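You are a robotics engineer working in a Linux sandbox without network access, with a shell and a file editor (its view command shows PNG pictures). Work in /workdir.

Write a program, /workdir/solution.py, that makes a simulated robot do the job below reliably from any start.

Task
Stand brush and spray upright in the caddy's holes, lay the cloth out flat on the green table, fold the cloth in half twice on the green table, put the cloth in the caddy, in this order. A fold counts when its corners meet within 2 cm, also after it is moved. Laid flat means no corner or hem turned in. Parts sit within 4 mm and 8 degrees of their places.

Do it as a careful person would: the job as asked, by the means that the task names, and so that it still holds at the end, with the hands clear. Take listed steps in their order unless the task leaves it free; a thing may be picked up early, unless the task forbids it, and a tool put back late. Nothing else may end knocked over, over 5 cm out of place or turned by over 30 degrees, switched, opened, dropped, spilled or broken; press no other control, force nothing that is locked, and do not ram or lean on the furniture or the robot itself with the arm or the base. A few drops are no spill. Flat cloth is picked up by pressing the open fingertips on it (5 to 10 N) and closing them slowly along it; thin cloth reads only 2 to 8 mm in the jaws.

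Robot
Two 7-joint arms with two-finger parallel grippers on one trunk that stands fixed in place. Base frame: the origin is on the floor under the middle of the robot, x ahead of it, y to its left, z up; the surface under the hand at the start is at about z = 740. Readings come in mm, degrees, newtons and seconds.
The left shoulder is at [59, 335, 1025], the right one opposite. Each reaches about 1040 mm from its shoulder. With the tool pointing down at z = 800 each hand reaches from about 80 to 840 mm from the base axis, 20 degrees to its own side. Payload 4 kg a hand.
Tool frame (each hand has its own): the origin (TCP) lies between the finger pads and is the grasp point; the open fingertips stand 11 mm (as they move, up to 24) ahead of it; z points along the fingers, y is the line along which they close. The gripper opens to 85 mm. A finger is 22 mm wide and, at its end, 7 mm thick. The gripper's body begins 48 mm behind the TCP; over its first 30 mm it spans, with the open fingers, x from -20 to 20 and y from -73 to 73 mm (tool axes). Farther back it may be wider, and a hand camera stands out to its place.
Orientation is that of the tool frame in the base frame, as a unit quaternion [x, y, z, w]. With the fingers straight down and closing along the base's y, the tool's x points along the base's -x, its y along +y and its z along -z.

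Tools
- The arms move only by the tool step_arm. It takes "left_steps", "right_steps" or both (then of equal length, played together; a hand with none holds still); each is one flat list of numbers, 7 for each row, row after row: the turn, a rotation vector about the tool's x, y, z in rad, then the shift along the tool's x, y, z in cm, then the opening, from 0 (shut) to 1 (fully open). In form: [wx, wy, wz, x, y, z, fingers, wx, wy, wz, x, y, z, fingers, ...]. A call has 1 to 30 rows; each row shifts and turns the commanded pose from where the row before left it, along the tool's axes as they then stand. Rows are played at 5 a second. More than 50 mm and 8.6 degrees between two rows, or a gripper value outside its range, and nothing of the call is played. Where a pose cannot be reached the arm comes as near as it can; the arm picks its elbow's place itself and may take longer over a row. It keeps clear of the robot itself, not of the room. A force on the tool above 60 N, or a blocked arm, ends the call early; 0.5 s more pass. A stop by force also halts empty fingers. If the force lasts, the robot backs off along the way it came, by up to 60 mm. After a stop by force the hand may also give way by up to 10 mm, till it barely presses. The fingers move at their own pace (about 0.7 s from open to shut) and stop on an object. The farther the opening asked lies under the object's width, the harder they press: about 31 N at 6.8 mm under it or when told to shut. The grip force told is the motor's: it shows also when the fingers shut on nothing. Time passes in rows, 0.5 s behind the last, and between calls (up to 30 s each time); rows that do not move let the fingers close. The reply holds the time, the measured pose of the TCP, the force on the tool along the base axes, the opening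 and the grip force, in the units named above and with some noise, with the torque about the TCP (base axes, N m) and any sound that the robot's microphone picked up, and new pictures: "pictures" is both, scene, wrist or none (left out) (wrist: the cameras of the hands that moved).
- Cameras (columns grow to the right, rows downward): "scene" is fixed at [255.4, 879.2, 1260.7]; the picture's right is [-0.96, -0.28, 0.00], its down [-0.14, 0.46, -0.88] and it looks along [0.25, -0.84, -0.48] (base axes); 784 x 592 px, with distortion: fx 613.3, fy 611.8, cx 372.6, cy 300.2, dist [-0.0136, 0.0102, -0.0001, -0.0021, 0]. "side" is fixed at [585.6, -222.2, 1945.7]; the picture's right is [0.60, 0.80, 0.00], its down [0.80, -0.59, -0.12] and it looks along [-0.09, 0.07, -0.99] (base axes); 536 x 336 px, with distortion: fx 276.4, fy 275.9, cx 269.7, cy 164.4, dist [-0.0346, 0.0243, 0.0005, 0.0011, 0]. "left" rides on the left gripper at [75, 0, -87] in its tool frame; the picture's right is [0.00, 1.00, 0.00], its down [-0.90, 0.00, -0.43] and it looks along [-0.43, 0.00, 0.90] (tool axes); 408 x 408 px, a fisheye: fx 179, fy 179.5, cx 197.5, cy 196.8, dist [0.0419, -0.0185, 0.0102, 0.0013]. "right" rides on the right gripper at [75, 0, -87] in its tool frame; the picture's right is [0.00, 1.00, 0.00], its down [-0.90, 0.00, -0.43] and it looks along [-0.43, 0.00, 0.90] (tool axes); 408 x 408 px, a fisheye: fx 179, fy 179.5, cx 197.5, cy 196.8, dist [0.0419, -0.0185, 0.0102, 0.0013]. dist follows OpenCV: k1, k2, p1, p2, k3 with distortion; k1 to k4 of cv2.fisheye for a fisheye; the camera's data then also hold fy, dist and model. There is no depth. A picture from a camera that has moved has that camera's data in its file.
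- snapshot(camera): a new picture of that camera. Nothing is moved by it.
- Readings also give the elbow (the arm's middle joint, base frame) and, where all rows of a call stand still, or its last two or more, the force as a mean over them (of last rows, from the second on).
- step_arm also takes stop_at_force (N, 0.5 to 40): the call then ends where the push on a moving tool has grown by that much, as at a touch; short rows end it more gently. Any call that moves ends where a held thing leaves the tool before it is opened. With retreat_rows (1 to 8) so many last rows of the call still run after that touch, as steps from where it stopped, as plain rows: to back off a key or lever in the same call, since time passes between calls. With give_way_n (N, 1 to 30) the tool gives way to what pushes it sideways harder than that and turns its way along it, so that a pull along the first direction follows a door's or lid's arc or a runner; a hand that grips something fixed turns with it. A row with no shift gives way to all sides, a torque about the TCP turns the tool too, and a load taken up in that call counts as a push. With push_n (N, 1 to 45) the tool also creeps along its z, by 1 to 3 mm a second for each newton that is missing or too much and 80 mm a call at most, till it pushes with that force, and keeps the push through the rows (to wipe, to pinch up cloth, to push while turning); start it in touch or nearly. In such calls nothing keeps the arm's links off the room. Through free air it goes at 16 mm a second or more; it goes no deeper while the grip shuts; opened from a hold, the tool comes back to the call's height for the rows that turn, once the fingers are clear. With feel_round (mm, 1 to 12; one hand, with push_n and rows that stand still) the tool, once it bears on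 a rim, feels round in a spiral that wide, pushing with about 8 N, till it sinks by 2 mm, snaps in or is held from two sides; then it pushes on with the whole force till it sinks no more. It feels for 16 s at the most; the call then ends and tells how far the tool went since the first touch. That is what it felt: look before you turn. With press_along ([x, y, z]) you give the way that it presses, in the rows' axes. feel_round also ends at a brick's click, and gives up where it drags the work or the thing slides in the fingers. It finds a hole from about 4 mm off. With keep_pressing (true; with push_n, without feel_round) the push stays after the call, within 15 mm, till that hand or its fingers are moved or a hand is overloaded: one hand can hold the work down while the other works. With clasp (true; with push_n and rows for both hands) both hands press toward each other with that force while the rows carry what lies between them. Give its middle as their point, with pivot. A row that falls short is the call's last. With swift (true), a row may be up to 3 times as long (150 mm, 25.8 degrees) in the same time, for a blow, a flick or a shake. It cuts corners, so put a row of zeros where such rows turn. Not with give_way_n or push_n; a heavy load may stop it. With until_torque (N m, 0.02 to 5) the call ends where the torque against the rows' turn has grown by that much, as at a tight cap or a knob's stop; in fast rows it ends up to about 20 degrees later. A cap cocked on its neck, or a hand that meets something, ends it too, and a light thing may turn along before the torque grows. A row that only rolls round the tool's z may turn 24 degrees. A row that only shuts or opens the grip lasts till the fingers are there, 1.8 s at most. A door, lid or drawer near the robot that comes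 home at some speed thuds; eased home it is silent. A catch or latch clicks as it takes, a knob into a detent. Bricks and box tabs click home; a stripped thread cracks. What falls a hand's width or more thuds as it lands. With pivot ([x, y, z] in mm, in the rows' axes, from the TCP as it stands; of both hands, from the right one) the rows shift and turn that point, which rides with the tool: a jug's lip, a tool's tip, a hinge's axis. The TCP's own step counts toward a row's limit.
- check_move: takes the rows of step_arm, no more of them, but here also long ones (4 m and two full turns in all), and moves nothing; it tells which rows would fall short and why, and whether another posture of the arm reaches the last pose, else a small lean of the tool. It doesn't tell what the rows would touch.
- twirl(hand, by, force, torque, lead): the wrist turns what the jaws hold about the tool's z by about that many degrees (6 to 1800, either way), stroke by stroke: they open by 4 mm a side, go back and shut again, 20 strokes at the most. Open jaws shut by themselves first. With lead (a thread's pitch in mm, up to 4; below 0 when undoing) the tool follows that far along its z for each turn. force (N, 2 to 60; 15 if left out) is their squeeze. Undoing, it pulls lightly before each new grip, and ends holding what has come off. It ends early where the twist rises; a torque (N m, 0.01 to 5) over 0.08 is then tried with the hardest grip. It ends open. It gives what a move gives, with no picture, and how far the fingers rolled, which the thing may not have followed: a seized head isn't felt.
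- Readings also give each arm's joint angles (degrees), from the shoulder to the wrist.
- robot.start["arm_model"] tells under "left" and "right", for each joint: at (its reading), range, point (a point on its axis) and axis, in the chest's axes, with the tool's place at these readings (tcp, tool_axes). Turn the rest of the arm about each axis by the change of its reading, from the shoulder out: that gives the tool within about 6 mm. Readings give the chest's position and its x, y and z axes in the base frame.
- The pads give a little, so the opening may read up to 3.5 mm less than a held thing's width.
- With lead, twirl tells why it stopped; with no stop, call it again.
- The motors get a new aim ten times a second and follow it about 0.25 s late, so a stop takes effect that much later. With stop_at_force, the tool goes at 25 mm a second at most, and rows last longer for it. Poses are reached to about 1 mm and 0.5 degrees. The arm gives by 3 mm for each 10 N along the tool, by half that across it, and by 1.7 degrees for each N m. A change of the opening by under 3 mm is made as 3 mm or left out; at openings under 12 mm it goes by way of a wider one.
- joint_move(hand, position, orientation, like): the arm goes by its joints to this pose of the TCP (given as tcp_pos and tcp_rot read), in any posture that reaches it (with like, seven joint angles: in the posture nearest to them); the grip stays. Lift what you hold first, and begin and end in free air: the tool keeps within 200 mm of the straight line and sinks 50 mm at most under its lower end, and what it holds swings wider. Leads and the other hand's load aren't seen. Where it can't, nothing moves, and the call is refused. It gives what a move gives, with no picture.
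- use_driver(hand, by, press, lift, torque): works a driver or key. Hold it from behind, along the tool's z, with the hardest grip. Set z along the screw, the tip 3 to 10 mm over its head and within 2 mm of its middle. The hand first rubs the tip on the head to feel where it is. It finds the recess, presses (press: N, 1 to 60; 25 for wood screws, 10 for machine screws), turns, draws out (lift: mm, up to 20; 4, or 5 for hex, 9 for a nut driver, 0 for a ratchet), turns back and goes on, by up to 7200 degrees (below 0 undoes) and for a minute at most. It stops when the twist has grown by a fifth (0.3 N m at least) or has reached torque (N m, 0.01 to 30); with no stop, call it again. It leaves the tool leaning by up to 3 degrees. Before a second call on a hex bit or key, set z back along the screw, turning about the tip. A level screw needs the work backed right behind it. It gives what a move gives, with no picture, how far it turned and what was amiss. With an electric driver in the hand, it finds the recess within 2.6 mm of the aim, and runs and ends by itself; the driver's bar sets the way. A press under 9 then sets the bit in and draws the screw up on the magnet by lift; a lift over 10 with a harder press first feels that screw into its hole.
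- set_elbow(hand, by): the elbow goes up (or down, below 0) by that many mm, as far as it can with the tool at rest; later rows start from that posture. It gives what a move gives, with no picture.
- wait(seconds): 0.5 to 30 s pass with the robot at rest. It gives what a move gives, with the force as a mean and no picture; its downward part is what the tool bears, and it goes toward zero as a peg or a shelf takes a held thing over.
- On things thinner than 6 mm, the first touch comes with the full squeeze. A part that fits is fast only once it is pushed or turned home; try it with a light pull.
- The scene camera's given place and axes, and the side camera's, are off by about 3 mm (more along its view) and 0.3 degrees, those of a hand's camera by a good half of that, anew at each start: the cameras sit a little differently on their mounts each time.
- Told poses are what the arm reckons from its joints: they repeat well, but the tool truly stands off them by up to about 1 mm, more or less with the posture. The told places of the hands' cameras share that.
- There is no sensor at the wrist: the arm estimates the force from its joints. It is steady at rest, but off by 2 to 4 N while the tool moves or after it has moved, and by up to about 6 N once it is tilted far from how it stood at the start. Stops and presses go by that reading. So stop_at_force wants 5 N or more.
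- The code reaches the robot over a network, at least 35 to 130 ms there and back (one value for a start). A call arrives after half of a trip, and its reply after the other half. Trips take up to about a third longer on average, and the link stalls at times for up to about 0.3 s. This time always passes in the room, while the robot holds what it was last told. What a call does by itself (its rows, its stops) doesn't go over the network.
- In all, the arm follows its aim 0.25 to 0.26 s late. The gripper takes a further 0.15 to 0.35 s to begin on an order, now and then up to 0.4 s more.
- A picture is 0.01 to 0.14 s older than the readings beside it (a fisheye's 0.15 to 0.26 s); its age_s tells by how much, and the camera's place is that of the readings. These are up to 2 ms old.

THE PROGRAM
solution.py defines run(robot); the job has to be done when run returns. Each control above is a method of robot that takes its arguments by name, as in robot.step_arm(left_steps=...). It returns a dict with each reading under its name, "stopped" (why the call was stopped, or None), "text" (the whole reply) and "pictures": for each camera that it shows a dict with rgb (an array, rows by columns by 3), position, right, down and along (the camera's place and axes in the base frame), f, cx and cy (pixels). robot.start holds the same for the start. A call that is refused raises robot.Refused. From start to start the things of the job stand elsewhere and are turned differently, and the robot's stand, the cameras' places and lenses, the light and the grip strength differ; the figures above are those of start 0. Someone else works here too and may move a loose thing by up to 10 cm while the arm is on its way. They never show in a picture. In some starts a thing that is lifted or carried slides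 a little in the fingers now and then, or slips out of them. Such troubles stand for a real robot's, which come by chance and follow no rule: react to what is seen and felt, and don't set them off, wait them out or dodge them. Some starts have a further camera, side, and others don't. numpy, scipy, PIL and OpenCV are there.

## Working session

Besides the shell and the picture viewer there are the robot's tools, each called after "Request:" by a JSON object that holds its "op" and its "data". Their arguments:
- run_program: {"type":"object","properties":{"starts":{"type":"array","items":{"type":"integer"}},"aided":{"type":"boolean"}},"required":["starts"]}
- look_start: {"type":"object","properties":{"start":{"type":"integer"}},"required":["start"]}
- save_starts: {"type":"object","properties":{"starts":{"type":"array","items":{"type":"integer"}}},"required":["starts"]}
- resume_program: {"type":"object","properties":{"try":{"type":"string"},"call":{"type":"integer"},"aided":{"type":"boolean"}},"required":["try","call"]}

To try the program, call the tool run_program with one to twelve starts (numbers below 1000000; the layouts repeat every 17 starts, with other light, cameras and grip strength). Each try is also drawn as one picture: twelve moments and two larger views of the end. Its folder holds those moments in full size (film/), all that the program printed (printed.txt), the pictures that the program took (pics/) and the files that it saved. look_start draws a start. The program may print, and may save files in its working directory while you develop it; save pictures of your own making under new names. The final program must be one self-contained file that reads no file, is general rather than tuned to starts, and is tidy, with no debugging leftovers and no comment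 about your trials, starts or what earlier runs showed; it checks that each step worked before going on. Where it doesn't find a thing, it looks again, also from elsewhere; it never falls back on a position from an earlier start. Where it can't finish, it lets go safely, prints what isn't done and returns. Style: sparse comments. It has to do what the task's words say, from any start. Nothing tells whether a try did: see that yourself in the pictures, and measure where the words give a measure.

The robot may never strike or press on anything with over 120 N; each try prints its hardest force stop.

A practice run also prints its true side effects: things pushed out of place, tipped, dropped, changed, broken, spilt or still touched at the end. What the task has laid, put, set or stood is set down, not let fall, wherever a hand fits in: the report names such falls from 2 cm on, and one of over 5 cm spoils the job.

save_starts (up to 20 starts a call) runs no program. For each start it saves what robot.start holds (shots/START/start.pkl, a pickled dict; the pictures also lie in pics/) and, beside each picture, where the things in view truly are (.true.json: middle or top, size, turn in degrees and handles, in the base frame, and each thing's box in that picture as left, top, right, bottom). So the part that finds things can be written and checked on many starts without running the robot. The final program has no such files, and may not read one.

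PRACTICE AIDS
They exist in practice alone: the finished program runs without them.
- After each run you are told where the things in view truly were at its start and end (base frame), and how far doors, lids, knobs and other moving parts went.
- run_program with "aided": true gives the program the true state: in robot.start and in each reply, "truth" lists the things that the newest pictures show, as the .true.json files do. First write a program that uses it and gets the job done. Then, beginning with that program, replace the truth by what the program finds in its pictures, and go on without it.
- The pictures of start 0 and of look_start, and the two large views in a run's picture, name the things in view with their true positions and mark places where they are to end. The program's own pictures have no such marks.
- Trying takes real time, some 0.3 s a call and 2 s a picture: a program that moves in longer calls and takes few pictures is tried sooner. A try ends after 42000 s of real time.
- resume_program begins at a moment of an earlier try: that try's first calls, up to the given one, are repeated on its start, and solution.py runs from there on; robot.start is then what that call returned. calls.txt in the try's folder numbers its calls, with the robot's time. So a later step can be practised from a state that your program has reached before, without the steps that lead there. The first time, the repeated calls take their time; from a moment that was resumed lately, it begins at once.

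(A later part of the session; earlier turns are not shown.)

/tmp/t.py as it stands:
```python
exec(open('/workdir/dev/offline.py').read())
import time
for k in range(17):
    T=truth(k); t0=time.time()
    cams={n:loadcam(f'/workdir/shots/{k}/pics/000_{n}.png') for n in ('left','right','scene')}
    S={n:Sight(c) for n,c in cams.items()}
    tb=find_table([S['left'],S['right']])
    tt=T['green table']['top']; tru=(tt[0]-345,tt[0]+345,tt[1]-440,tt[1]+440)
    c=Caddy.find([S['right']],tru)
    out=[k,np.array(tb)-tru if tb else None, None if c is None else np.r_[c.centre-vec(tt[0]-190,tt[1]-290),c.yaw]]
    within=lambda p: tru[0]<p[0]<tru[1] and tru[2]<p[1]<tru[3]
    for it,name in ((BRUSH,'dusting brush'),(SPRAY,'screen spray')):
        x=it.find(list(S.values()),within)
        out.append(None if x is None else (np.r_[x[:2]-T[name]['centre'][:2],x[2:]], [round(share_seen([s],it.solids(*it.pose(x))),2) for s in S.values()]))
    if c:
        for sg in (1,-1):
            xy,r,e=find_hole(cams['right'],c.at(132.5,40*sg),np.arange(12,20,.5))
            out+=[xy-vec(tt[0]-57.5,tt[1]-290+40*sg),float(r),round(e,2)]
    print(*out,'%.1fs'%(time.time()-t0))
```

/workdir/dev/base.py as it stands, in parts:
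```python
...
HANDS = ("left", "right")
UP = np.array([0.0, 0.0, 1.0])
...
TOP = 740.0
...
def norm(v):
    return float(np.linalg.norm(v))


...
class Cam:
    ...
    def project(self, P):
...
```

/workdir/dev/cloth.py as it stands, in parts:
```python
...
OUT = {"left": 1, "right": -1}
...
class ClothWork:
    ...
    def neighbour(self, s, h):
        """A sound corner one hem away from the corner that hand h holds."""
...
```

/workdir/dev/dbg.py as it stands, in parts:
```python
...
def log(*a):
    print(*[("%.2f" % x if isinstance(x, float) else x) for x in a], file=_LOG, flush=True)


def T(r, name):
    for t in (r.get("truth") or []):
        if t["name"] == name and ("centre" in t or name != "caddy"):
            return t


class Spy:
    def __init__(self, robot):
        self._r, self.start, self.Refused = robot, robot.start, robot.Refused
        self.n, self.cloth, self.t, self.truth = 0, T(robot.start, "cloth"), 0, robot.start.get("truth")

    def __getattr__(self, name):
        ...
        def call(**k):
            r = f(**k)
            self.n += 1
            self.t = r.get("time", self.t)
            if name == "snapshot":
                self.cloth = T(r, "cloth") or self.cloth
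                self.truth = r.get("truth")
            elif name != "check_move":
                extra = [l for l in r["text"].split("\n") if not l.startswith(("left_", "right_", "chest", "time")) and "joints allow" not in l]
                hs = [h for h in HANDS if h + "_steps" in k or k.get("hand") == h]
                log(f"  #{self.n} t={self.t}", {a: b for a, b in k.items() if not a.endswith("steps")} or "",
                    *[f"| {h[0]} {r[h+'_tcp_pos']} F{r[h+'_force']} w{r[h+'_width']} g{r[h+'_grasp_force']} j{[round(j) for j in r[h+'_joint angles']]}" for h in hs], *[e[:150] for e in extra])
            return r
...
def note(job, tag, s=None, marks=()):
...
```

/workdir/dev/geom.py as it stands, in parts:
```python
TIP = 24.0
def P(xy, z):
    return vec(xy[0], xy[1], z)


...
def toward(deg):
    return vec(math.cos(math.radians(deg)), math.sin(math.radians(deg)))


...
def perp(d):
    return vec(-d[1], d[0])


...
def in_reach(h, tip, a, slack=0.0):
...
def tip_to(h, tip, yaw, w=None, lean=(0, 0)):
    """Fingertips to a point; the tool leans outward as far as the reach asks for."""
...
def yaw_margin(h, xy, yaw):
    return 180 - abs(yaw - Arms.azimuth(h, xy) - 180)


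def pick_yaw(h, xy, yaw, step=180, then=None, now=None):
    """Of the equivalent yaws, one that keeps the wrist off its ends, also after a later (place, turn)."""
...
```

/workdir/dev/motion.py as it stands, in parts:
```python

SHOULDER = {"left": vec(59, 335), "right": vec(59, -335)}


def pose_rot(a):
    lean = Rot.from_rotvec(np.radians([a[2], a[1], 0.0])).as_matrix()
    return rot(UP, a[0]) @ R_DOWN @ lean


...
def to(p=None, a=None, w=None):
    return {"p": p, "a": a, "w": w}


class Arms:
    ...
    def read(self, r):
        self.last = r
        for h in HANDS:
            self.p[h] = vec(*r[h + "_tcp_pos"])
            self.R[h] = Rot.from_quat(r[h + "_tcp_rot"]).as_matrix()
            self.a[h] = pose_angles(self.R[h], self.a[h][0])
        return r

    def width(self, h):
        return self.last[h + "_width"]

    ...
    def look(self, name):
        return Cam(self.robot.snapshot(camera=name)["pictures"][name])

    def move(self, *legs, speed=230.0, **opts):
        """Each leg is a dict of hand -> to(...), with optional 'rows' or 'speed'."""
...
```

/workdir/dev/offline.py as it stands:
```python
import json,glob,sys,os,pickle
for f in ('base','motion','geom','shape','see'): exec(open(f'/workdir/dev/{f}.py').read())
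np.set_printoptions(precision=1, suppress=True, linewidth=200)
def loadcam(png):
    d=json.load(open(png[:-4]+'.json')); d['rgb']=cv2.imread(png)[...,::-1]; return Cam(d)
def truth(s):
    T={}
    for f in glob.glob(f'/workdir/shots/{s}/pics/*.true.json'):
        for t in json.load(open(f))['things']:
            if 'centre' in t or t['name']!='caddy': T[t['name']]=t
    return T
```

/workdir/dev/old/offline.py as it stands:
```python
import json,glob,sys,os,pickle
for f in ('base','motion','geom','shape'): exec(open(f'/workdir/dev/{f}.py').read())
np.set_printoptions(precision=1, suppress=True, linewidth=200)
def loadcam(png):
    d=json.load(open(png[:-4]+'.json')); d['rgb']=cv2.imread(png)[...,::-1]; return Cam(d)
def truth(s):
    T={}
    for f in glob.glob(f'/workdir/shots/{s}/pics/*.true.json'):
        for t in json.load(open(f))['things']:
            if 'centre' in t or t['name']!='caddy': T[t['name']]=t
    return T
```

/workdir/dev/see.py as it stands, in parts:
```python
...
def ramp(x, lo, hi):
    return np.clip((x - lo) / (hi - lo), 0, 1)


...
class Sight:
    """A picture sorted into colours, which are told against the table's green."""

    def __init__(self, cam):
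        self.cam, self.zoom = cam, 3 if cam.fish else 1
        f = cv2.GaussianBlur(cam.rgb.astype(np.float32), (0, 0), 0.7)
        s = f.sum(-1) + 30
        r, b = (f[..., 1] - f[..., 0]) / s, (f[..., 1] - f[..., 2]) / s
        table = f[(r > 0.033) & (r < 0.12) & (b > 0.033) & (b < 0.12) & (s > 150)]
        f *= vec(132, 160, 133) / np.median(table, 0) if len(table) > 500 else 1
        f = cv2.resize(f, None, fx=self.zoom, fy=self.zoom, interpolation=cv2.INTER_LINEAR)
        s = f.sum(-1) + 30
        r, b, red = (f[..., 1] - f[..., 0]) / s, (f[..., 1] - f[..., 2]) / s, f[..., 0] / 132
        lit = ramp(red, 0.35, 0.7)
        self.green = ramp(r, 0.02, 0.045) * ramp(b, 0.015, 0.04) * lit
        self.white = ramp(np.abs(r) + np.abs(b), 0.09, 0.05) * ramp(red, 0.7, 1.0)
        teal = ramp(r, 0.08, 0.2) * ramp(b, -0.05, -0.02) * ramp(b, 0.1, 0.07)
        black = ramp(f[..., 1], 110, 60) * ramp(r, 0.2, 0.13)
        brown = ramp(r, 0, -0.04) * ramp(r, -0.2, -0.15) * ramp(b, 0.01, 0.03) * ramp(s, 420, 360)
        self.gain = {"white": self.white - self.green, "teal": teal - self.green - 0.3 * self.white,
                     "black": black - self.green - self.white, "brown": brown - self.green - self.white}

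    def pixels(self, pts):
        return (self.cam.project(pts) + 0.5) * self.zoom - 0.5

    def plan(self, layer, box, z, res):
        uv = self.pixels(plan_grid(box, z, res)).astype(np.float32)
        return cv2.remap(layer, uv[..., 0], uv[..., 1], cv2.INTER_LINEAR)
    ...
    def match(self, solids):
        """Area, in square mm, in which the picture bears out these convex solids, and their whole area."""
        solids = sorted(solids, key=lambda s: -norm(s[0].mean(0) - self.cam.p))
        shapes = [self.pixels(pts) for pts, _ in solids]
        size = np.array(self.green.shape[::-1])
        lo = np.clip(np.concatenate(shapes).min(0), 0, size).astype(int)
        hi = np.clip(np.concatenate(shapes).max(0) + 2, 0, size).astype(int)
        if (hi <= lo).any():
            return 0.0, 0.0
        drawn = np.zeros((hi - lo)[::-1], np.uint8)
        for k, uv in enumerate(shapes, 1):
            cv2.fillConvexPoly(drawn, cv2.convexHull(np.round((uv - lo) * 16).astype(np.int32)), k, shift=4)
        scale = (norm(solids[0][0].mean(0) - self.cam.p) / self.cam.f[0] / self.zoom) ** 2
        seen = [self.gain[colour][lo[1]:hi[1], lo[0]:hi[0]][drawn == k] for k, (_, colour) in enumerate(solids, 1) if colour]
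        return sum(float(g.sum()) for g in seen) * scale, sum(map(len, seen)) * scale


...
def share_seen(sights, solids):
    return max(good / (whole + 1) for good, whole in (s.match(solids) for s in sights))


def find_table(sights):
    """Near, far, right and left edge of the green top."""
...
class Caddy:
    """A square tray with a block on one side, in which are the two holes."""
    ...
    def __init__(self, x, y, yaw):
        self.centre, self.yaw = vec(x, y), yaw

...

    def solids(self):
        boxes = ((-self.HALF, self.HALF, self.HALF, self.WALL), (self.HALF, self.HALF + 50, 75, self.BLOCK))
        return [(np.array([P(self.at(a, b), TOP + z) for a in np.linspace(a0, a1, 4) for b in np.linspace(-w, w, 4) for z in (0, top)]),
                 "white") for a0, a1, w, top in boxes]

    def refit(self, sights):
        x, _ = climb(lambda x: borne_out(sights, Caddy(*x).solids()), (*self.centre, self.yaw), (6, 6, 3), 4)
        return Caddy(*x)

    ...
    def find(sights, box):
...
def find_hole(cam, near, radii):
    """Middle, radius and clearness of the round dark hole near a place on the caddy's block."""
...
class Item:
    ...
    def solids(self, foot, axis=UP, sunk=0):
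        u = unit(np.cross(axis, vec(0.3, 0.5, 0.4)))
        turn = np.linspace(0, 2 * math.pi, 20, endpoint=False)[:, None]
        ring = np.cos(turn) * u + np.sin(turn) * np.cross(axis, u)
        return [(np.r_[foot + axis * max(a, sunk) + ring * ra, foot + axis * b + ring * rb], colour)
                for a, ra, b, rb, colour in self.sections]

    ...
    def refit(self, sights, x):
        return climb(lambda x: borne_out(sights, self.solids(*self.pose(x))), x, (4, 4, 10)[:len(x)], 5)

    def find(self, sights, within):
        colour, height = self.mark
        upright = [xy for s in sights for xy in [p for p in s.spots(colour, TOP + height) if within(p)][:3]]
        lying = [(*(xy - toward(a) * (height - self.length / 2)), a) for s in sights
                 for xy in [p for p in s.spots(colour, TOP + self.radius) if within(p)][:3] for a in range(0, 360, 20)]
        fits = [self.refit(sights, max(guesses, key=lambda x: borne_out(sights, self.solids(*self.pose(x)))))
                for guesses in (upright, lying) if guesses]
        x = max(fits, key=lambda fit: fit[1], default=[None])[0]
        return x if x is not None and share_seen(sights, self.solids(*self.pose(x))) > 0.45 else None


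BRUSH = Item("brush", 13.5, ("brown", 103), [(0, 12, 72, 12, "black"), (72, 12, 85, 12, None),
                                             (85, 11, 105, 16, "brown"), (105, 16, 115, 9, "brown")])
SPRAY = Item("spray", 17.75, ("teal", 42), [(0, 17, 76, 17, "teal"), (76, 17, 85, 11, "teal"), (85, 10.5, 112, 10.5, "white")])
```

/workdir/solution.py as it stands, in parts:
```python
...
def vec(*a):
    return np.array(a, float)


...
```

```bash
cd /workdir && cat > /tmp/t2.py <<'E'
exec(open('/workdir/dev/offline.py').read())
rows=[]
for n in ('scene','right'):
  R=[[],[],[]]
  for k in (0,3,4,5,6,9,10,11,12,15,16):
    T=truth(k); c=loadcam(f'/workdir/shots/{k}/pics/000_{n}.png'); s=Sight(c)
    p=vec(*T['dusting brush']['centre']); uv=s.pixels(p); m=int(75/norm(p-c.p)*c.f[0]*s.zoom)
    def crop(a): return cv2.resize(cv2.getRectSubPix(a,(2*m,2*m),tuple(map(float,uv))),(150,150))
    im=cv2.resize(c.rgb,None,fx=s.zoom,fy=s.zoom)
    R[0].append(crop(im)[...,::-1])
    for j,col in ((1,'black'),(2,'brown')):
        R[j].append(np.repeat(np.clip(crop(s.gain[col])*127+127,0,255).astype(np.uint8)[...,None],3,-1))
    f=cv2.GaussianBlur(c.rgb.astype(np.float32),(0,0),.7); S=f.sum(-1)+30; r,b=(f[...,1]-f[...,0])/S,(f[...,1]-f[...,2])/S
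    tb=np.median(f[(r>.033)&(r<.12)&(b>.033)&(b<.12)&(S>150)],0); f*=vec(132,160,133)/tb
    o=[]
    for z in (30,103):
        u=c.project(P(p,740+z)).round().astype(int); o.append(f[u[1],u[0]].round())
    print(n,k,tb.round(),*o)
  rows+=[np.hstack(r) for r in R]
cv2.imwrite('/tmp/a.png',np.vstack(rows))
E
python3 /tmp/t2.py
```

```text
scene 0 [125. 159. 138.] [16. 27. 18.] [58. 40. 20.]
scene 3 [147. 178. 149.] [17. 24. 15.] [75. 58. 39.]
scene 4 [136. 166. 140.] [16. 26. 21.] [76. 51. 29.]
scene 5 [137. 177. 155.] [10. 23. 15.] [70. 51. 31.]
scene 6 [121. 150. 131.] [13. 18. 12.] [69. 50. 31.]
scene 9 [117. 144. 120.] [16. 23. 19.] [63. 43. 20.]
scene 10 [117. 151. 130.] [ 8. 22. 14.] [66. 45. 25.]
scene 11 [128. 171. 147.] [ 8. 25. 20.] [44. 33. 13.]
scene 12 [136. 178. 156.] [ 9. 25. 19.] [64. 47. 27.]
scene 15 [173. 201. 167.] [18. 26. 16.] [67. 48. 28.]
scene 16 [115. 140. 115.] [19. 25. 14.] [81. 54. 27.]
right 0 [159. 200. 173.] [51. 39. 32.] [46. 36. 31.]
right 3 [147. 180. 147.] [23. 31. 21.] [92. 76. 58.]
right 4 [170. 211. 182.] [17. 30. 24.] [100.  80.  62.]
right 5 [162. 196. 167.] [20. 33. 24.] [96. 76. 56.]
right 6 [137. 163. 137.] [18. 28. 21.] [92. 75. 57.]
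right 9 [157. 189. 157.] [20. 31. 25.] [87. 67. 50.]
right 10 [133. 186. 168.] [13. 28. 22.] [15. 17. 16.]
right 11 [150. 195. 170.] [15. 28. 23.] [57. 44. 29.]
right 12 [147. 189. 164.] [10. 26. 21.] [92. 71. 54.]
right 15 [162. 196. 163.] [17. 27. 18.] [81. 64. 50.]
right 16 [154. 181. 150.] [25. 32. 23.] [96. 73. 53.]
```

View /tmp/a.png

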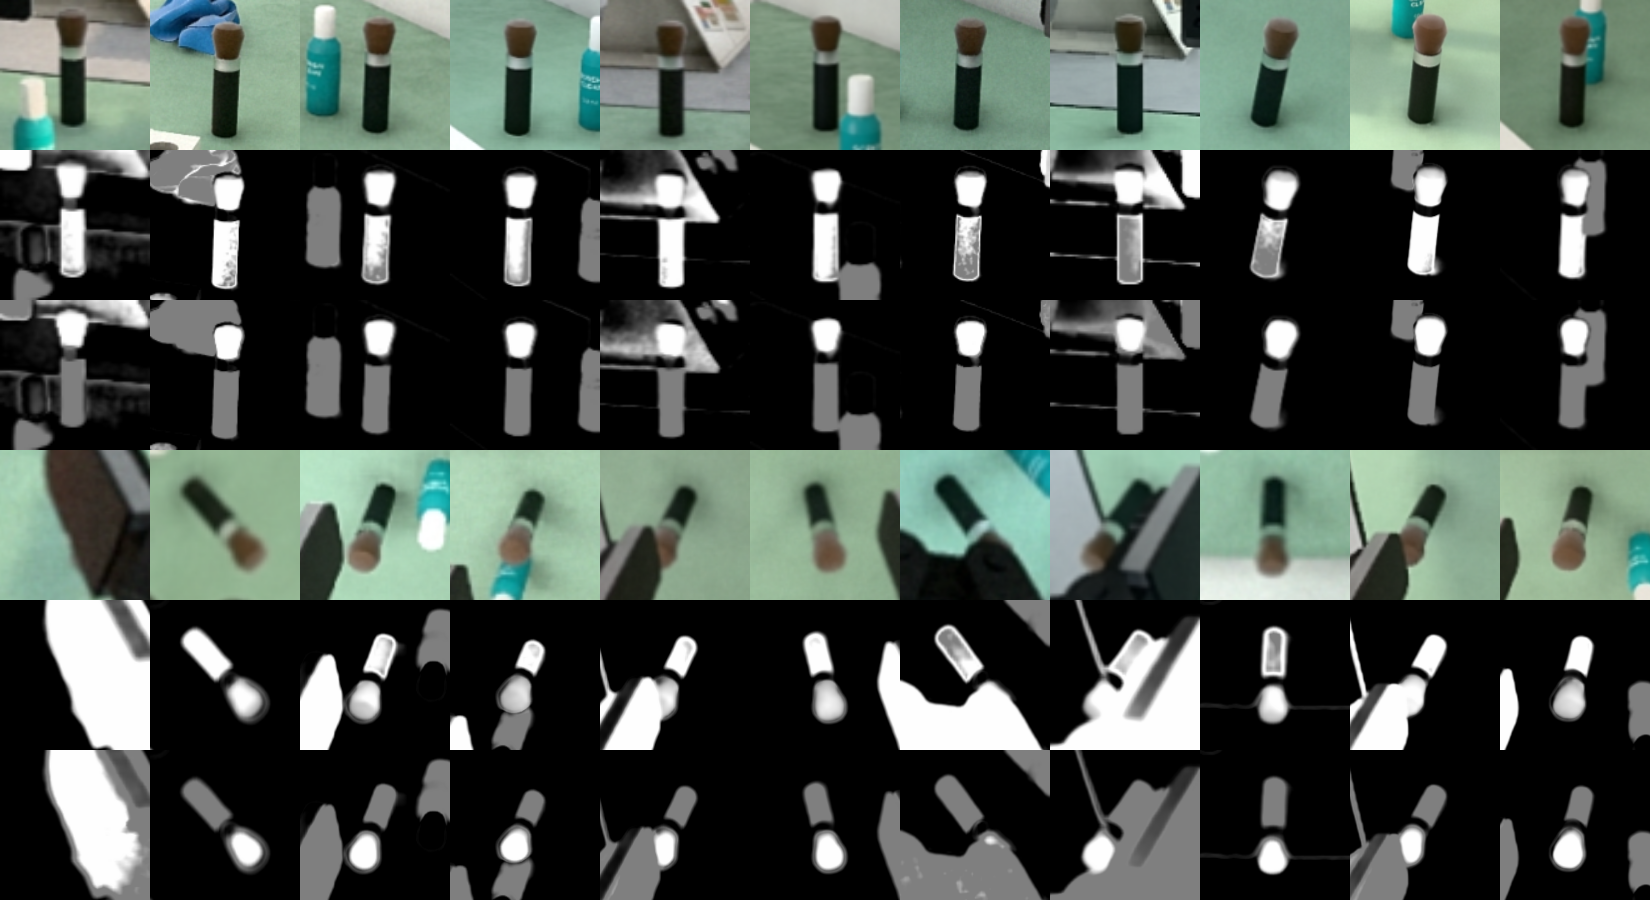

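```bash
cd /workdir && python3 - <<'E'
s=open('dev/see.py').read()
s=s.replace('''        teal = ramp(r, 0.08, 0.2) * ramp(b, -0.05, -0.02) * ramp(b, 0.1, 0.07)
        black = ramp(f[..., 1], 110, 60) * ramp(r, 0.2, 0.13)
''','''        teal = ramp(r, 0.08, 0.18) * ramp(r * s, 25, 45) * ramp(b, -0.05, -0.02) * ramp(b, 0.11, 0.08)
        black = ramp(f[..., 1], 115, 65) * ramp(r * s, 45, 30) * ramp(b * s, -15, -5)
''')
s=s.replace('''                     "black": black - self.green - self.white, "brown": brown - self.green - self.white}
''','''                     "black": black - self.green - self.white, "brown": brown - self.green - self.white}
        if cam.fish and not gripping:
            u, v = ((np.arange(n * self.zoom) / self.zoom - c) / cam.f[0] for n, c in zip((cam.w, cam.h), cam.c))
            fingers = ((v[:, None] > 0.09) & (np.abs(u) > 0.29)) | (v[:, None] > 0.5)
            for gain in self.gain.values():
                gain[fingers & (gain > 0)] = 0
''').replace("def __init__(self, cam):\n        self.cam, self.zoom","def __init__(self, cam, gripping=False):\n        self.cam, self.zoom")
s=s.replace('''        scale = (norm(solids[0][0].mean(0) - self.cam.p) / self.cam.f[0] / self.zoom) ** 2
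''','').replace('''return sum(float(g.sum()) for g in seen) * scale, sum(map(len, seen)) * scale''','''return sum(float(g.sum()) for g in seen), sum(map(len, seen))''').replace('"""Area, in square mm, in which the picture bears out these convex solids, and their whole area."""','"""The number of pixels that bear out these convex solids, and the number that they cover."""')
s=s.replace('''        x = max(fits, key=lambda fit: fit[1], default=[None])[0]
''','''        x = max((fit for fit in fits if within(fit[0][:2])), key=lambda fit: fit[1], default=[None])[0]
''')
s=s.replace("for s in (s.match","for s in (s.match").replace("return max(good / (whole + 1) for","return max(good / (whole + 1.0) for")
open('dev/see.py','w').write(s)
E
sed -i 's/\[round(share_seen(\[s\],it.solids(\*it.pose(x))),2) for s in S.values()\]/[int(100*share_seen([s],it.solids(*it.pose(x)))) for s in S.values()]/' /tmp/t.py; python3 /tmp/t.py | sed 's/array//g'
```

```text
0 [-6. -8. -6. -6.] [-4.5  0.8 -0.4] (([-1.3,  2. ]), [8, 0, 52]) None [-3.5 -2.7] 12.0 0.18 [-6.5 -1.3] 14.5 0.15 1.4s
1 [-4. -6. -8. -4.] [-2.2  0.   0. ] (([-0.5,  1.6]), [-15, 0, 46]) (([-1.9, -0.2]), [78, -3, 60]) [-1. -2.] 12.0 0.24 [-1.  -2.3] 16.0 0.24 1.0s
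2 [-2. -4. -6. -2.] [-3.8  2.2  0.4] (([-7.8, 16.3]), [-13, 0, 68]) (([0.2, 1.1]), [75, -1, 82]) [-0.6  1.2] 12.0 0.21 [0.8 0.8] 16.0 0.2 1.0s
3 [-4. -2. -6.  2.] [-2.3 -0.8  0. ] (([-1.3, -1.8]), [66, -13, 56]) (([ 1.6, -3.1]), [-5, 7, 77]) [-3.  -3.4] 12.0 0.18 [-14.  -19.6] 12.0 0.18 1.2s
4 [-4. -2. -2.  2.] [-2.2  0.  -0.4] (([ 0.4, -1.1]), [-25, 64, 71]) (([-0.6, -0.7]), [-7, 85, 71]) [-1.4  0.3] 12.0 0.37 [-1.3  0.2] 16.5 0.3 1.2s
5 [-2. -4. -6. -2.] [-0.8 -1.5  0. ] (([-3.7,  0.9]), [52, 55, 59]) (([-4.7,  0.7]), [13, 58, 79]) [-0.6 -0.5] 12.0 0.28 [-1.  -0.3] 16.0 0.25 1.8s
6 [-6. -4. -6. -2.] [-1.5  0.   0. ] None (([-2.2, -1.7]), [75, 85, 45]) [-0.8 -1.3] 12.0 0.32 [-1.2 -0.7] 16.0 0.29 1.5s
7 [ -4.  -2. -10.  -2.] [0.  2.2 0. ] (([ 1.1, -1. ]), [-7, 0, 45]) (([ 1. , -0.9]), [-2, 45, 69]) [ 0.2 -0.6] 12.0 0.14 [ 9.4 21.4] 12.0 0.13 1.3s
8 [ -2.   0. -10.  -6.] [-3.   1.5 -0.4] (([-5.6,  4.3]), [-14, 0, 62]) (([-2.2, -0.3]), [41, -3, 76]) [-0.5 -1. ] 12.0 0.25 [-0.1 -1.7] 16.0 0.25 1.4s
9 [ -2.   0. -10.  -2.] [-0.8 -2.2  0. ] (([-0.1, -2.3]), [34, 62, 73]) (([-1.1, -2.4]), [76, 68, 86]) [-0.4 -2.6] 12.0 0.31 [-0.4 -2.6] 16.0 0.24 1.6s
10 [-6. -4. -6.  2.] [-0.8  2.2 -0.4] (([-2. ,  4.8]), [24, -22, 71]) (([-2. ,  3.1]), [78, -10, 74]) [-2.3 -5. ] 12.0 0.27 [-1.8 -4. ] 16.0 0.25 1.5s
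11 [ -2.  -4. -12.  -4.] [-3.8 -7.5  0. ] (([-0.2, -2.8]), [-9, -1, 60]) (([-0.6, -4.5]), [76, 77, 64]) [-1.5 -6.1] 12.5 0.25 [-2.  -6.6] 16.0 0.19 1.5s
12 [-6. -4. -6. -2.] [ 0.7 -2.2  0. ] (([-2. , -1.4]), [-18, 60, 80]) (([-1.9, -0.9]), [65, 79, 84]) [ 0.5 -1.1] 12.0 0.28 [ 0.7 -1.1] 16.0 0.23 1.0s
13 [-4. -2. -4.  0.] [-3.8  7.5  0. ] (([-2. ,  1.8]), [6, -2, 72]) (([-0.9,  1.2]), [-4, -1, 82]) [-2.   3.7] 12.0 0.27 [-1.2  3.2] 16.5 0.26 1.1s
14 [-2. -8. -8. -4.] [-1.5 -0.8 -0.4] None (([-3. , -3.9]), [82, 67, 37]) [-2.1 -3.7] 12.0 0.31 [  1.  -12.5] 15.5 0.27 1.3s
15 [-6. -4. -4.  0.] [-3.8 -2.2  0. ] (([-0.6, -3.1]), [-6, 26, 66]) (([-1.2, -2.7]), [27, 76, 65]) [-3.4 -2.9] 12.5 0.4 [-3.1 -2.6] 17.0 0.32 1.4s
16 [  0.   2. -12.   0.] [-1.5  0.8  0. ] (([-2.7,  0.7]), [11, 68, 71]) (([-3.7,  0.2]), [-7, 85, 49]) [-1.2  0.1] 12.5 0.39 [-1.2  0.4] 16.5 0.3 1.3s
```

```bash
cd /workdir && cat > dev/hands.py <<'E'


# ---------------------------------------------------------------- what all steps share

class Trouble(Exception):
    pass


class Bench(Arms):
    """The robot at its table."""

    def tip(self, h):
        return self.p[h] + TIP * self.R[h][:, 2]

    def holds(self, h):
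        return self.w[h] == 0 and self.width(h) > 0.5

    def on_table(self, xy, margin=0):
        return self.near + margin < xy[0] < self.far - margin and self.right + margin < xy[1] < self.left - margin

    def park(self, h):
        at = vec(400, self.mid + OUT[h] * 330, TOP + 300)
        return to(at, vec(pick_yaw(h, at, 180 + OUT[h] * 60, now=self.a[h][0]), 0, 0))

    def camera_over(self, h, xy, height, yaw):
        return tip_to(h, P(xy + toward(yaw) * 75, TOP + height - 87 - TIP), yaw, 85)

    def rise(self, hands, height):
        low = {h: to(P(self.p[h], TOP + height)) for h in hands if self.p[h][2] < TOP + height - 10}
        return [low] if low else []

    def raise_elbows(self):
        for h in HANDS:
            if abs(self.last[h + "_joint angles"][2]) > 15:
                self.read(self.robot.set_elbow(hand=h, by=200))

    def look_around(self, turn=0):
        """Pictures of the whole table, from other places at each turn."""
        x, y = ((530, 0), (620, 60), (440, -50))[turn % 3]
        self.move(*self.rise(HANDS, 220), {"left": self.camera_over("left", vec(x - 30, y + 200), 470, 270),
                                           "right": self.camera_over("right", vec(x, y - 320), 470, 90)})
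        self.sights = [Sight(self.look(name)) for name in ("right", "left", "scene")]

    def find_fixtures(self):
        for turn in range(3):
            self.look_around(turn)
            edges = find_table(self.sights[:2])
            self.caddy = edges and Caddy.find(self.sights[:2], edges)
            if self.caddy:
                break
        else:
            raise Trouble("the table or the caddy is not to be seen")
        self.near, self.far, self.right, self.left = edges
        self.mid = max(0, self.caddy.centre[1] + Caddy.HALF + 215)
        bores = {side: find_hole(self.sights[0].cam, self.caddy.hole(side), np.arange(11, 20, 0.5))[1] for side in (1, -1)}
        narrow = min(bores, key=bores.get)
        self.side = {BRUSH: narrow, SPRAY: -narrow}
        log("table", edges, "caddy", self.caddy.centre, self.caddy.yaw, bores, "true", T(self.robot, "green table")["top"], T(self.robot, "caddy")["centre"])  #D
E
cat > dev/items.py <<'E'


# ---------------------------------------------------------------- brush and spray

GRIP_AT = 73.0
CARRY = 48.0


def gap_to_line(p, a, b):
    return norm(a + (b - a) * np.clip((p - a) @ (b - a) / (norm(b - a) ** 2 + 1e-9), 0, 1) - p)


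class ItemWork(Bench):
    def locate(self, item):
        for turn in range(4):
            x = item.find(self.sights, self.on_table) if self.sights else None
            if x is not None:
                return x
            self.look_around(turn)
        raise Trouble(f"the {item.name} is not to be seen")

    def neighbours(self, item):
        return [x[:2] for k, x in self.places.items() if k is not item]

    def setting_yaw(self, h, item):
        yaw = self.caddy.yaw + 90 * self.side[item]
        return pick_yaw(h, self.caddy.hole(self.side[item]), yaw, 360)

    def stance(self, h, item, xy):
        """Yaw and lean for taking an upright thing from above, clear of its neighbour."""
        def worth(a):
            d = toward(a[0])
            room = min([max(abs((n - xy) @ d) - 20 - a[1], abs((n - xy) @ perp(d)) - 65) for n in self.neighbours(item)] + [45])
            return room - a[1] - abs(a[0] - self.setting_yaw(h, item)) / 20
        ways = [vec(yaw, lean, 0) for yaw in range(0, 360, 10) for lean in range(0, 41, 8) if yaw_margin(h, xy, yaw) > 25
                and all(in_reach(h, P(xy, TOP + z), (yaw, lean, 0)) for z in (50, 145))]
        if not ways:
            raise Trouble(f"the {item.name} is out of reach")
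        return max(ways, key=worth)

    def close_look(self, h, item, x, pose):
        """Hover over a thing till it is seen where it was expected; pose gives the hand's angles for a place."""
        for _ in range(4):
            a = pose(x)
            self.move(*self.rise([h], 170), {h: to(P(x, TOP + 170), a, 85)})
            self.sights = [Sight(self.look(h))]
            seen = item.find(self.sights, self.on_table)
            log("   hover", item.name, x, "->", seen, "true", true_item(self.robot, item))  #D
            if seen is None or len(seen) != len(x):
                return None
            x, moved = seen, norm(seen[:2] - x[:2])
            if moved < 15:
                return x

    def take(self, h, item, xy):
        """Grip an upright thing; gives where its foot is in the tool's frame, as the camera sees it."""
        xy = self.close_look(h, item, xy, lambda xy: self.stance(h, item, xy))
        if xy is None:
            return None
        a, wide = self.a[h].round(), 2 * item.radius + 28
        self.move({h: to(P(xy, TOP + 150), a, wide)})
        stopped = self.move({h: to(P(xy, TOP + GRIP_AT), a)}, stop_at_force=9)["stopped"]
        sight = Sight(self.look(h), gripping=True)
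        seen = item.refit([sight], xy)[0]
        log("   at grip", xy, "->", seen, share_seen([sight], item.solids(P(seen, TOP))), "true", true_item(self.robot, item))  #D
        if not stopped and norm(seen - xy) < 7 and share_seen([sight], item.solids(P(seen, TOP))) > 0.5:
            self.move({h: to(w=2 * item.radius + 4)}, {h: to(w=2 * item.radius - 9), "rows": 2})
            if abs(self.width(h) - 2 * item.radius) < 5:
                seen = item.refit([Sight(self.look(h), gripping=True)], self.p[h][:2])[0]
                log("   gripped", self.p[h], "->", seen, "true", true_item(self.robot, item))  #D
                return self.R[h].T @ (P(seen, TOP) - self.p[h])
        self.move({h: to(w=wide)}, {"rows": 2}, *self.rise([h], 170))

    def grips(self, h, item):
        return abs(self.width(h) - 2 * item.radius) < 5

    def carry(self, h, item, xy, a):
        """Take the held thing to a place, low over the table and round its neighbour."""
        here, z = self.p[h][:2], TOP + CARRY + GRIP_AT
        routes = [[xy]] + [[n + toward(k) * 100, xy] for n in self.neighbours(item) for k in range(0, 360, 20)]

        def cost(route):
            legs = list(zip([here] + route, route))
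            room = min([gap_to_line(n, *leg) for n in self.neighbours(item) for leg in legs] + [66])
            return sum(norm(q - p) for p, q in legs) - 20 * room + 500 * (not self.on_table(route[0], 20))
        route = min(routes, key=cost)
        turns = [self.a[h] + (a - self.a[h]) * (k + 1) / len(route) for k in range(len(route))]
        self.move({h: to(P(here, z))}, *[{h: to(P(p, z), turn)} for p, turn in zip(route, turns)], speed=150)
        return self.grips(h, item)

    def sight_hole(self, h, item):
        """Carry the thing beside its hole and find the hole from straight above."""
        lean = round(self.a[h][1])
        for _ in range(4):
            hole, yaw = self.caddy.hole(self.side[item]), self.setting_yaw(h, item)
            if not self.carry(h, item, hole + toward(yaw) * 45, vec(yaw, lean, 0)):
                return None
            sight = Sight(self.look(h), gripping=True)
            xy, radius, clearness = find_hole(sight.cam, hole, item.bore + np.arange(-2, 1.1, 0.25))
            log("   hole", hole, "->", xy, float(radius), clearness, "true", vec(*T(self.robot, "caddy")["centre"][:2]) + vec(107.5, 40 * self.side[item]), true_item(self.robot, item))  #D
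            if clearness > 0.15 and share_seen([sight], self.caddy.solids()) > 0.4:
                return xy
            edges = (self.near, self.far, self.right, self.left)
            self.caddy = Caddy.find([sight, Sight(self.look("left"))], edges) or self.caddy
        return None

    def seat(self, h, item, hole, foot):
        """Lower the thing into the hole, feeling for it if it lands on the rim."""
        a, floor = self.a[h].copy(), TOP + Caddy.FLOOR

        def at(z):
            return {h: to(P(hole, z) - pose_rot(a) @ foot, a)}

        def height():
            return (self.p[h] + self.R[h] @ foot)[2] - floor
        self.move(at(TOP + CARRY), speed=120)
        self.move(at(TOP + CARRY - 2))
        for _ in range(3):
            self.move(at(floor - 3), stop_at_force=7)
            log("   seat height", height())  #D
            if height() > 15 and self.grips(h, item):
                self.move({h: to(), "rows": 2}, push_n=9, feel_round=5, press_along=(self.R[h].T @ -UP).round(4).tolist())
                log("   felt height", height())  #D
            if height() < 15 or not self.grips(h, item):
                break
            self.move(at(TOP + CARRY - 2))
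        return height() < 15

    def set_down(self, h, item, foot, a):
        """Stand the held thing on a free part of the table and let it go."""
        spots = [vec(x, self.mid + y) for x in (640, 690) for y in (-60, -130, 10)]
        spot = max(spots, key=lambda p: min([norm(p - n) for n in self.neighbours(item)] + [150]))
        self.move(*self.rise([h], 200), {h: to(P(spot, TOP + 130) - pose_rot(a) @ foot, a)},
                  {h: to(P(spot, TOP + 15) - pose_rot(a) @ foot, a)}, speed=150)
        self.move({h: to(P(spot, TOP - 8) - pose_rot(a) @ foot, a)}, stop_at_force=6)
        self.move({h: to(w=85)}, {"rows": 3}, {h: to(self.p[h] - self.R[h][:, 2] * 60)},
                  {h: to(P(self.p[h] - self.R[h][:, 2] * 60, TOP + 230))}, speed=150)

    def stand_up(self, h, item, x):
        """Take a lying thing across its middle, turn it upright and stand it on the table."""
        def pose(x):
            return vec(pick_yaw(h, x[:2], x[2] + 180, 360), -20, 0)
        x = self.close_look(h, item, x, pose)
        if x is None:
            return
        a, (foot, axis) = pose(x), item.pose(x)
        tip = P(foot + axis * 62, TOP + 7)
        self.move({h: to(tip + UP * 30 - TIP * pose_rot(a)[:, 2], a, 2 * item.radius + 26)})
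        self.move({h: to(tip - TIP * pose_rot(a)[:, 2], a)}, stop_at_force=9)
        self.move({h: to(w=2 * item.radius - 9)}, {"rows": 3})
        if self.grips(h, item):
            self.set_down(h, item, self.R[h].T @ (foot - self.p[h]), vec(205, 70, 0))

    def in_hole(self, item, sights):
        solids = item.solids(P(self.caddy.hole(self.side[item]), TOP + Caddy.FLOOR), sunk=Caddy.BLOCK - Caddy.FLOOR)
        log("   in hole?", item.name, share_seen(sights, solids), true_item(self.robot, item))  #D
        return share_seen(sights, solids) > 0.4

    def stand_in_hole(self, item, h="right"):
        for _ in range(6):
            x = self.places[item] = self.locate(item)
            note(self, item.name)  #D
            if len(x) == 3:
                self.stand_up(h, item, x)
            else:
                foot = self.take(h, item, x)
                hole = None if foot is None else self.sight_hole(h, item)
                if hole is not None and self.seat(h, item, hole, foot):
                    self.caddy.centre += hole - self.caddy.hole(self.side[item])
                    self.move({h: to(w=2 * item.radius + 16)}, {"rows": 2}, *self.rise([h], 180), {h: to(w=85)}, speed=150)
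                    if self.in_hole(item, [Sight(self.look(h))]):
                        self.places[item] = hole
                        return
                elif self.grips(h, item):
                    self.set_down(h, item, foot, self.a[h].copy())
            self.sights = []
        raise Trouble(f"the {item.name} does not stand in its hole")
E
cat > dev/job0.py <<'E'


class Job(ItemWork):
    pass


def run(robot):
    robot = Spy(robot)
    job = Job(robot)
    try:
        job.raise_elbows()
        job.find_fixtures()
        job.places = {item: job.locate(item) for item in (BRUSH, SPRAY)}
        survey = job.sights
        for item in (BRUSH, SPRAY):
            job.sights = survey
            job.stand_in_hole(item)
        job.look_around()
        log("final", [job.in_hole(i, job.sights) for i in (BRUSH, SPRAY)])
    except Trouble as e:
        log("TROUBLE", e)
    log("end real", _time.time() - _T0)
E
python3 - <<'E'
s=open('/workdir/dev/see.py').read()
s=s.replace('''    def solids(self):
        boxes''','''    def hole(self, side):
        return self.at(self.REACH, side * self.APART)

    def solids(self):
        boxes''')
open('/workdir/dev/see.py','w').write(s)
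s=open('/workdir/dev/motion.py').read()
s=s.replace('SHOULDER = {"left": vec(59, 335), "right": vec(59, -335)}\n','SHOULDER = {"left": vec(59, 335), "right": vec(59, -335)}\nOUT = {"left": 1, "right": -1}\nINWARD = {"left": 270, "right": 90}\n')
open('/workdir/dev/motion.py','w').write(s)
s=open('/workdir/dev/dbg.py').read()
s=s.replace('''def T(r, name):
    for t in (r.get("truth") or []):
        if t["name"] == name and ("centre" in t or name != "caddy"):
            return t
''','''def T(rb, name):
    return rb.things.get(name) or {"top": [0, 0, 0], "centre": [0, 0, 0], "tilt": None}


def true_item(rb, item):
    t = T(rb, "dusting brush" if item.name == "brush" else "screen spray")
    return t["centre"], t["tilt"]
''').replace('''        self.n, self.cloth, self.t, self.truth = 0, T(robot.start, "cloth"), 0, robot.start.get("truth")
''','''        self.n, self.t, self.things = 0, 0, {}
        self.learn(robot.start)

    def learn(self, r):
        for t in (r.get("truth") or []):
            if "centre" in t or t["name"] != "caddy":
                self.things[t["name"]] = t
        self.cloth = self.things.get("cloth")
''').replace('''                self.cloth = T(r, "cloth") or self.cloth
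                self.truth = r.get("truth")
''','''                self.learn(r)
''').replace("e[:150]","e[:220]")
open('/workdir/dev/dbg.py','w').write(s)
E
./mk.sh base.py motion.py geom.py shape.py see.py dbg.py hands.py items.py job0.py; grep -h "start" runs/007_start*/printed.txt | head -3; grep -n "def \|class " dev/geom.py
```

```text
ok
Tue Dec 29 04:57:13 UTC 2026
6:def P(xy, z):
10:def heading(d):
14:def toward(deg):
18:def wrap(deg):
22:def perp(d):
26:def other(h):
30:def leaned(yaw, lean):
36:def in_reach(h, tip, a, slack=0.0):
46:def tip_to(h, tip, yaw, w=None, lean=(0, 0)):
58:def yaw_margin(h, xy, yaw):
62:def pick_yaw(h, xy, yaw, step=180, then=None, now=None):
64:    def worth(y):
```

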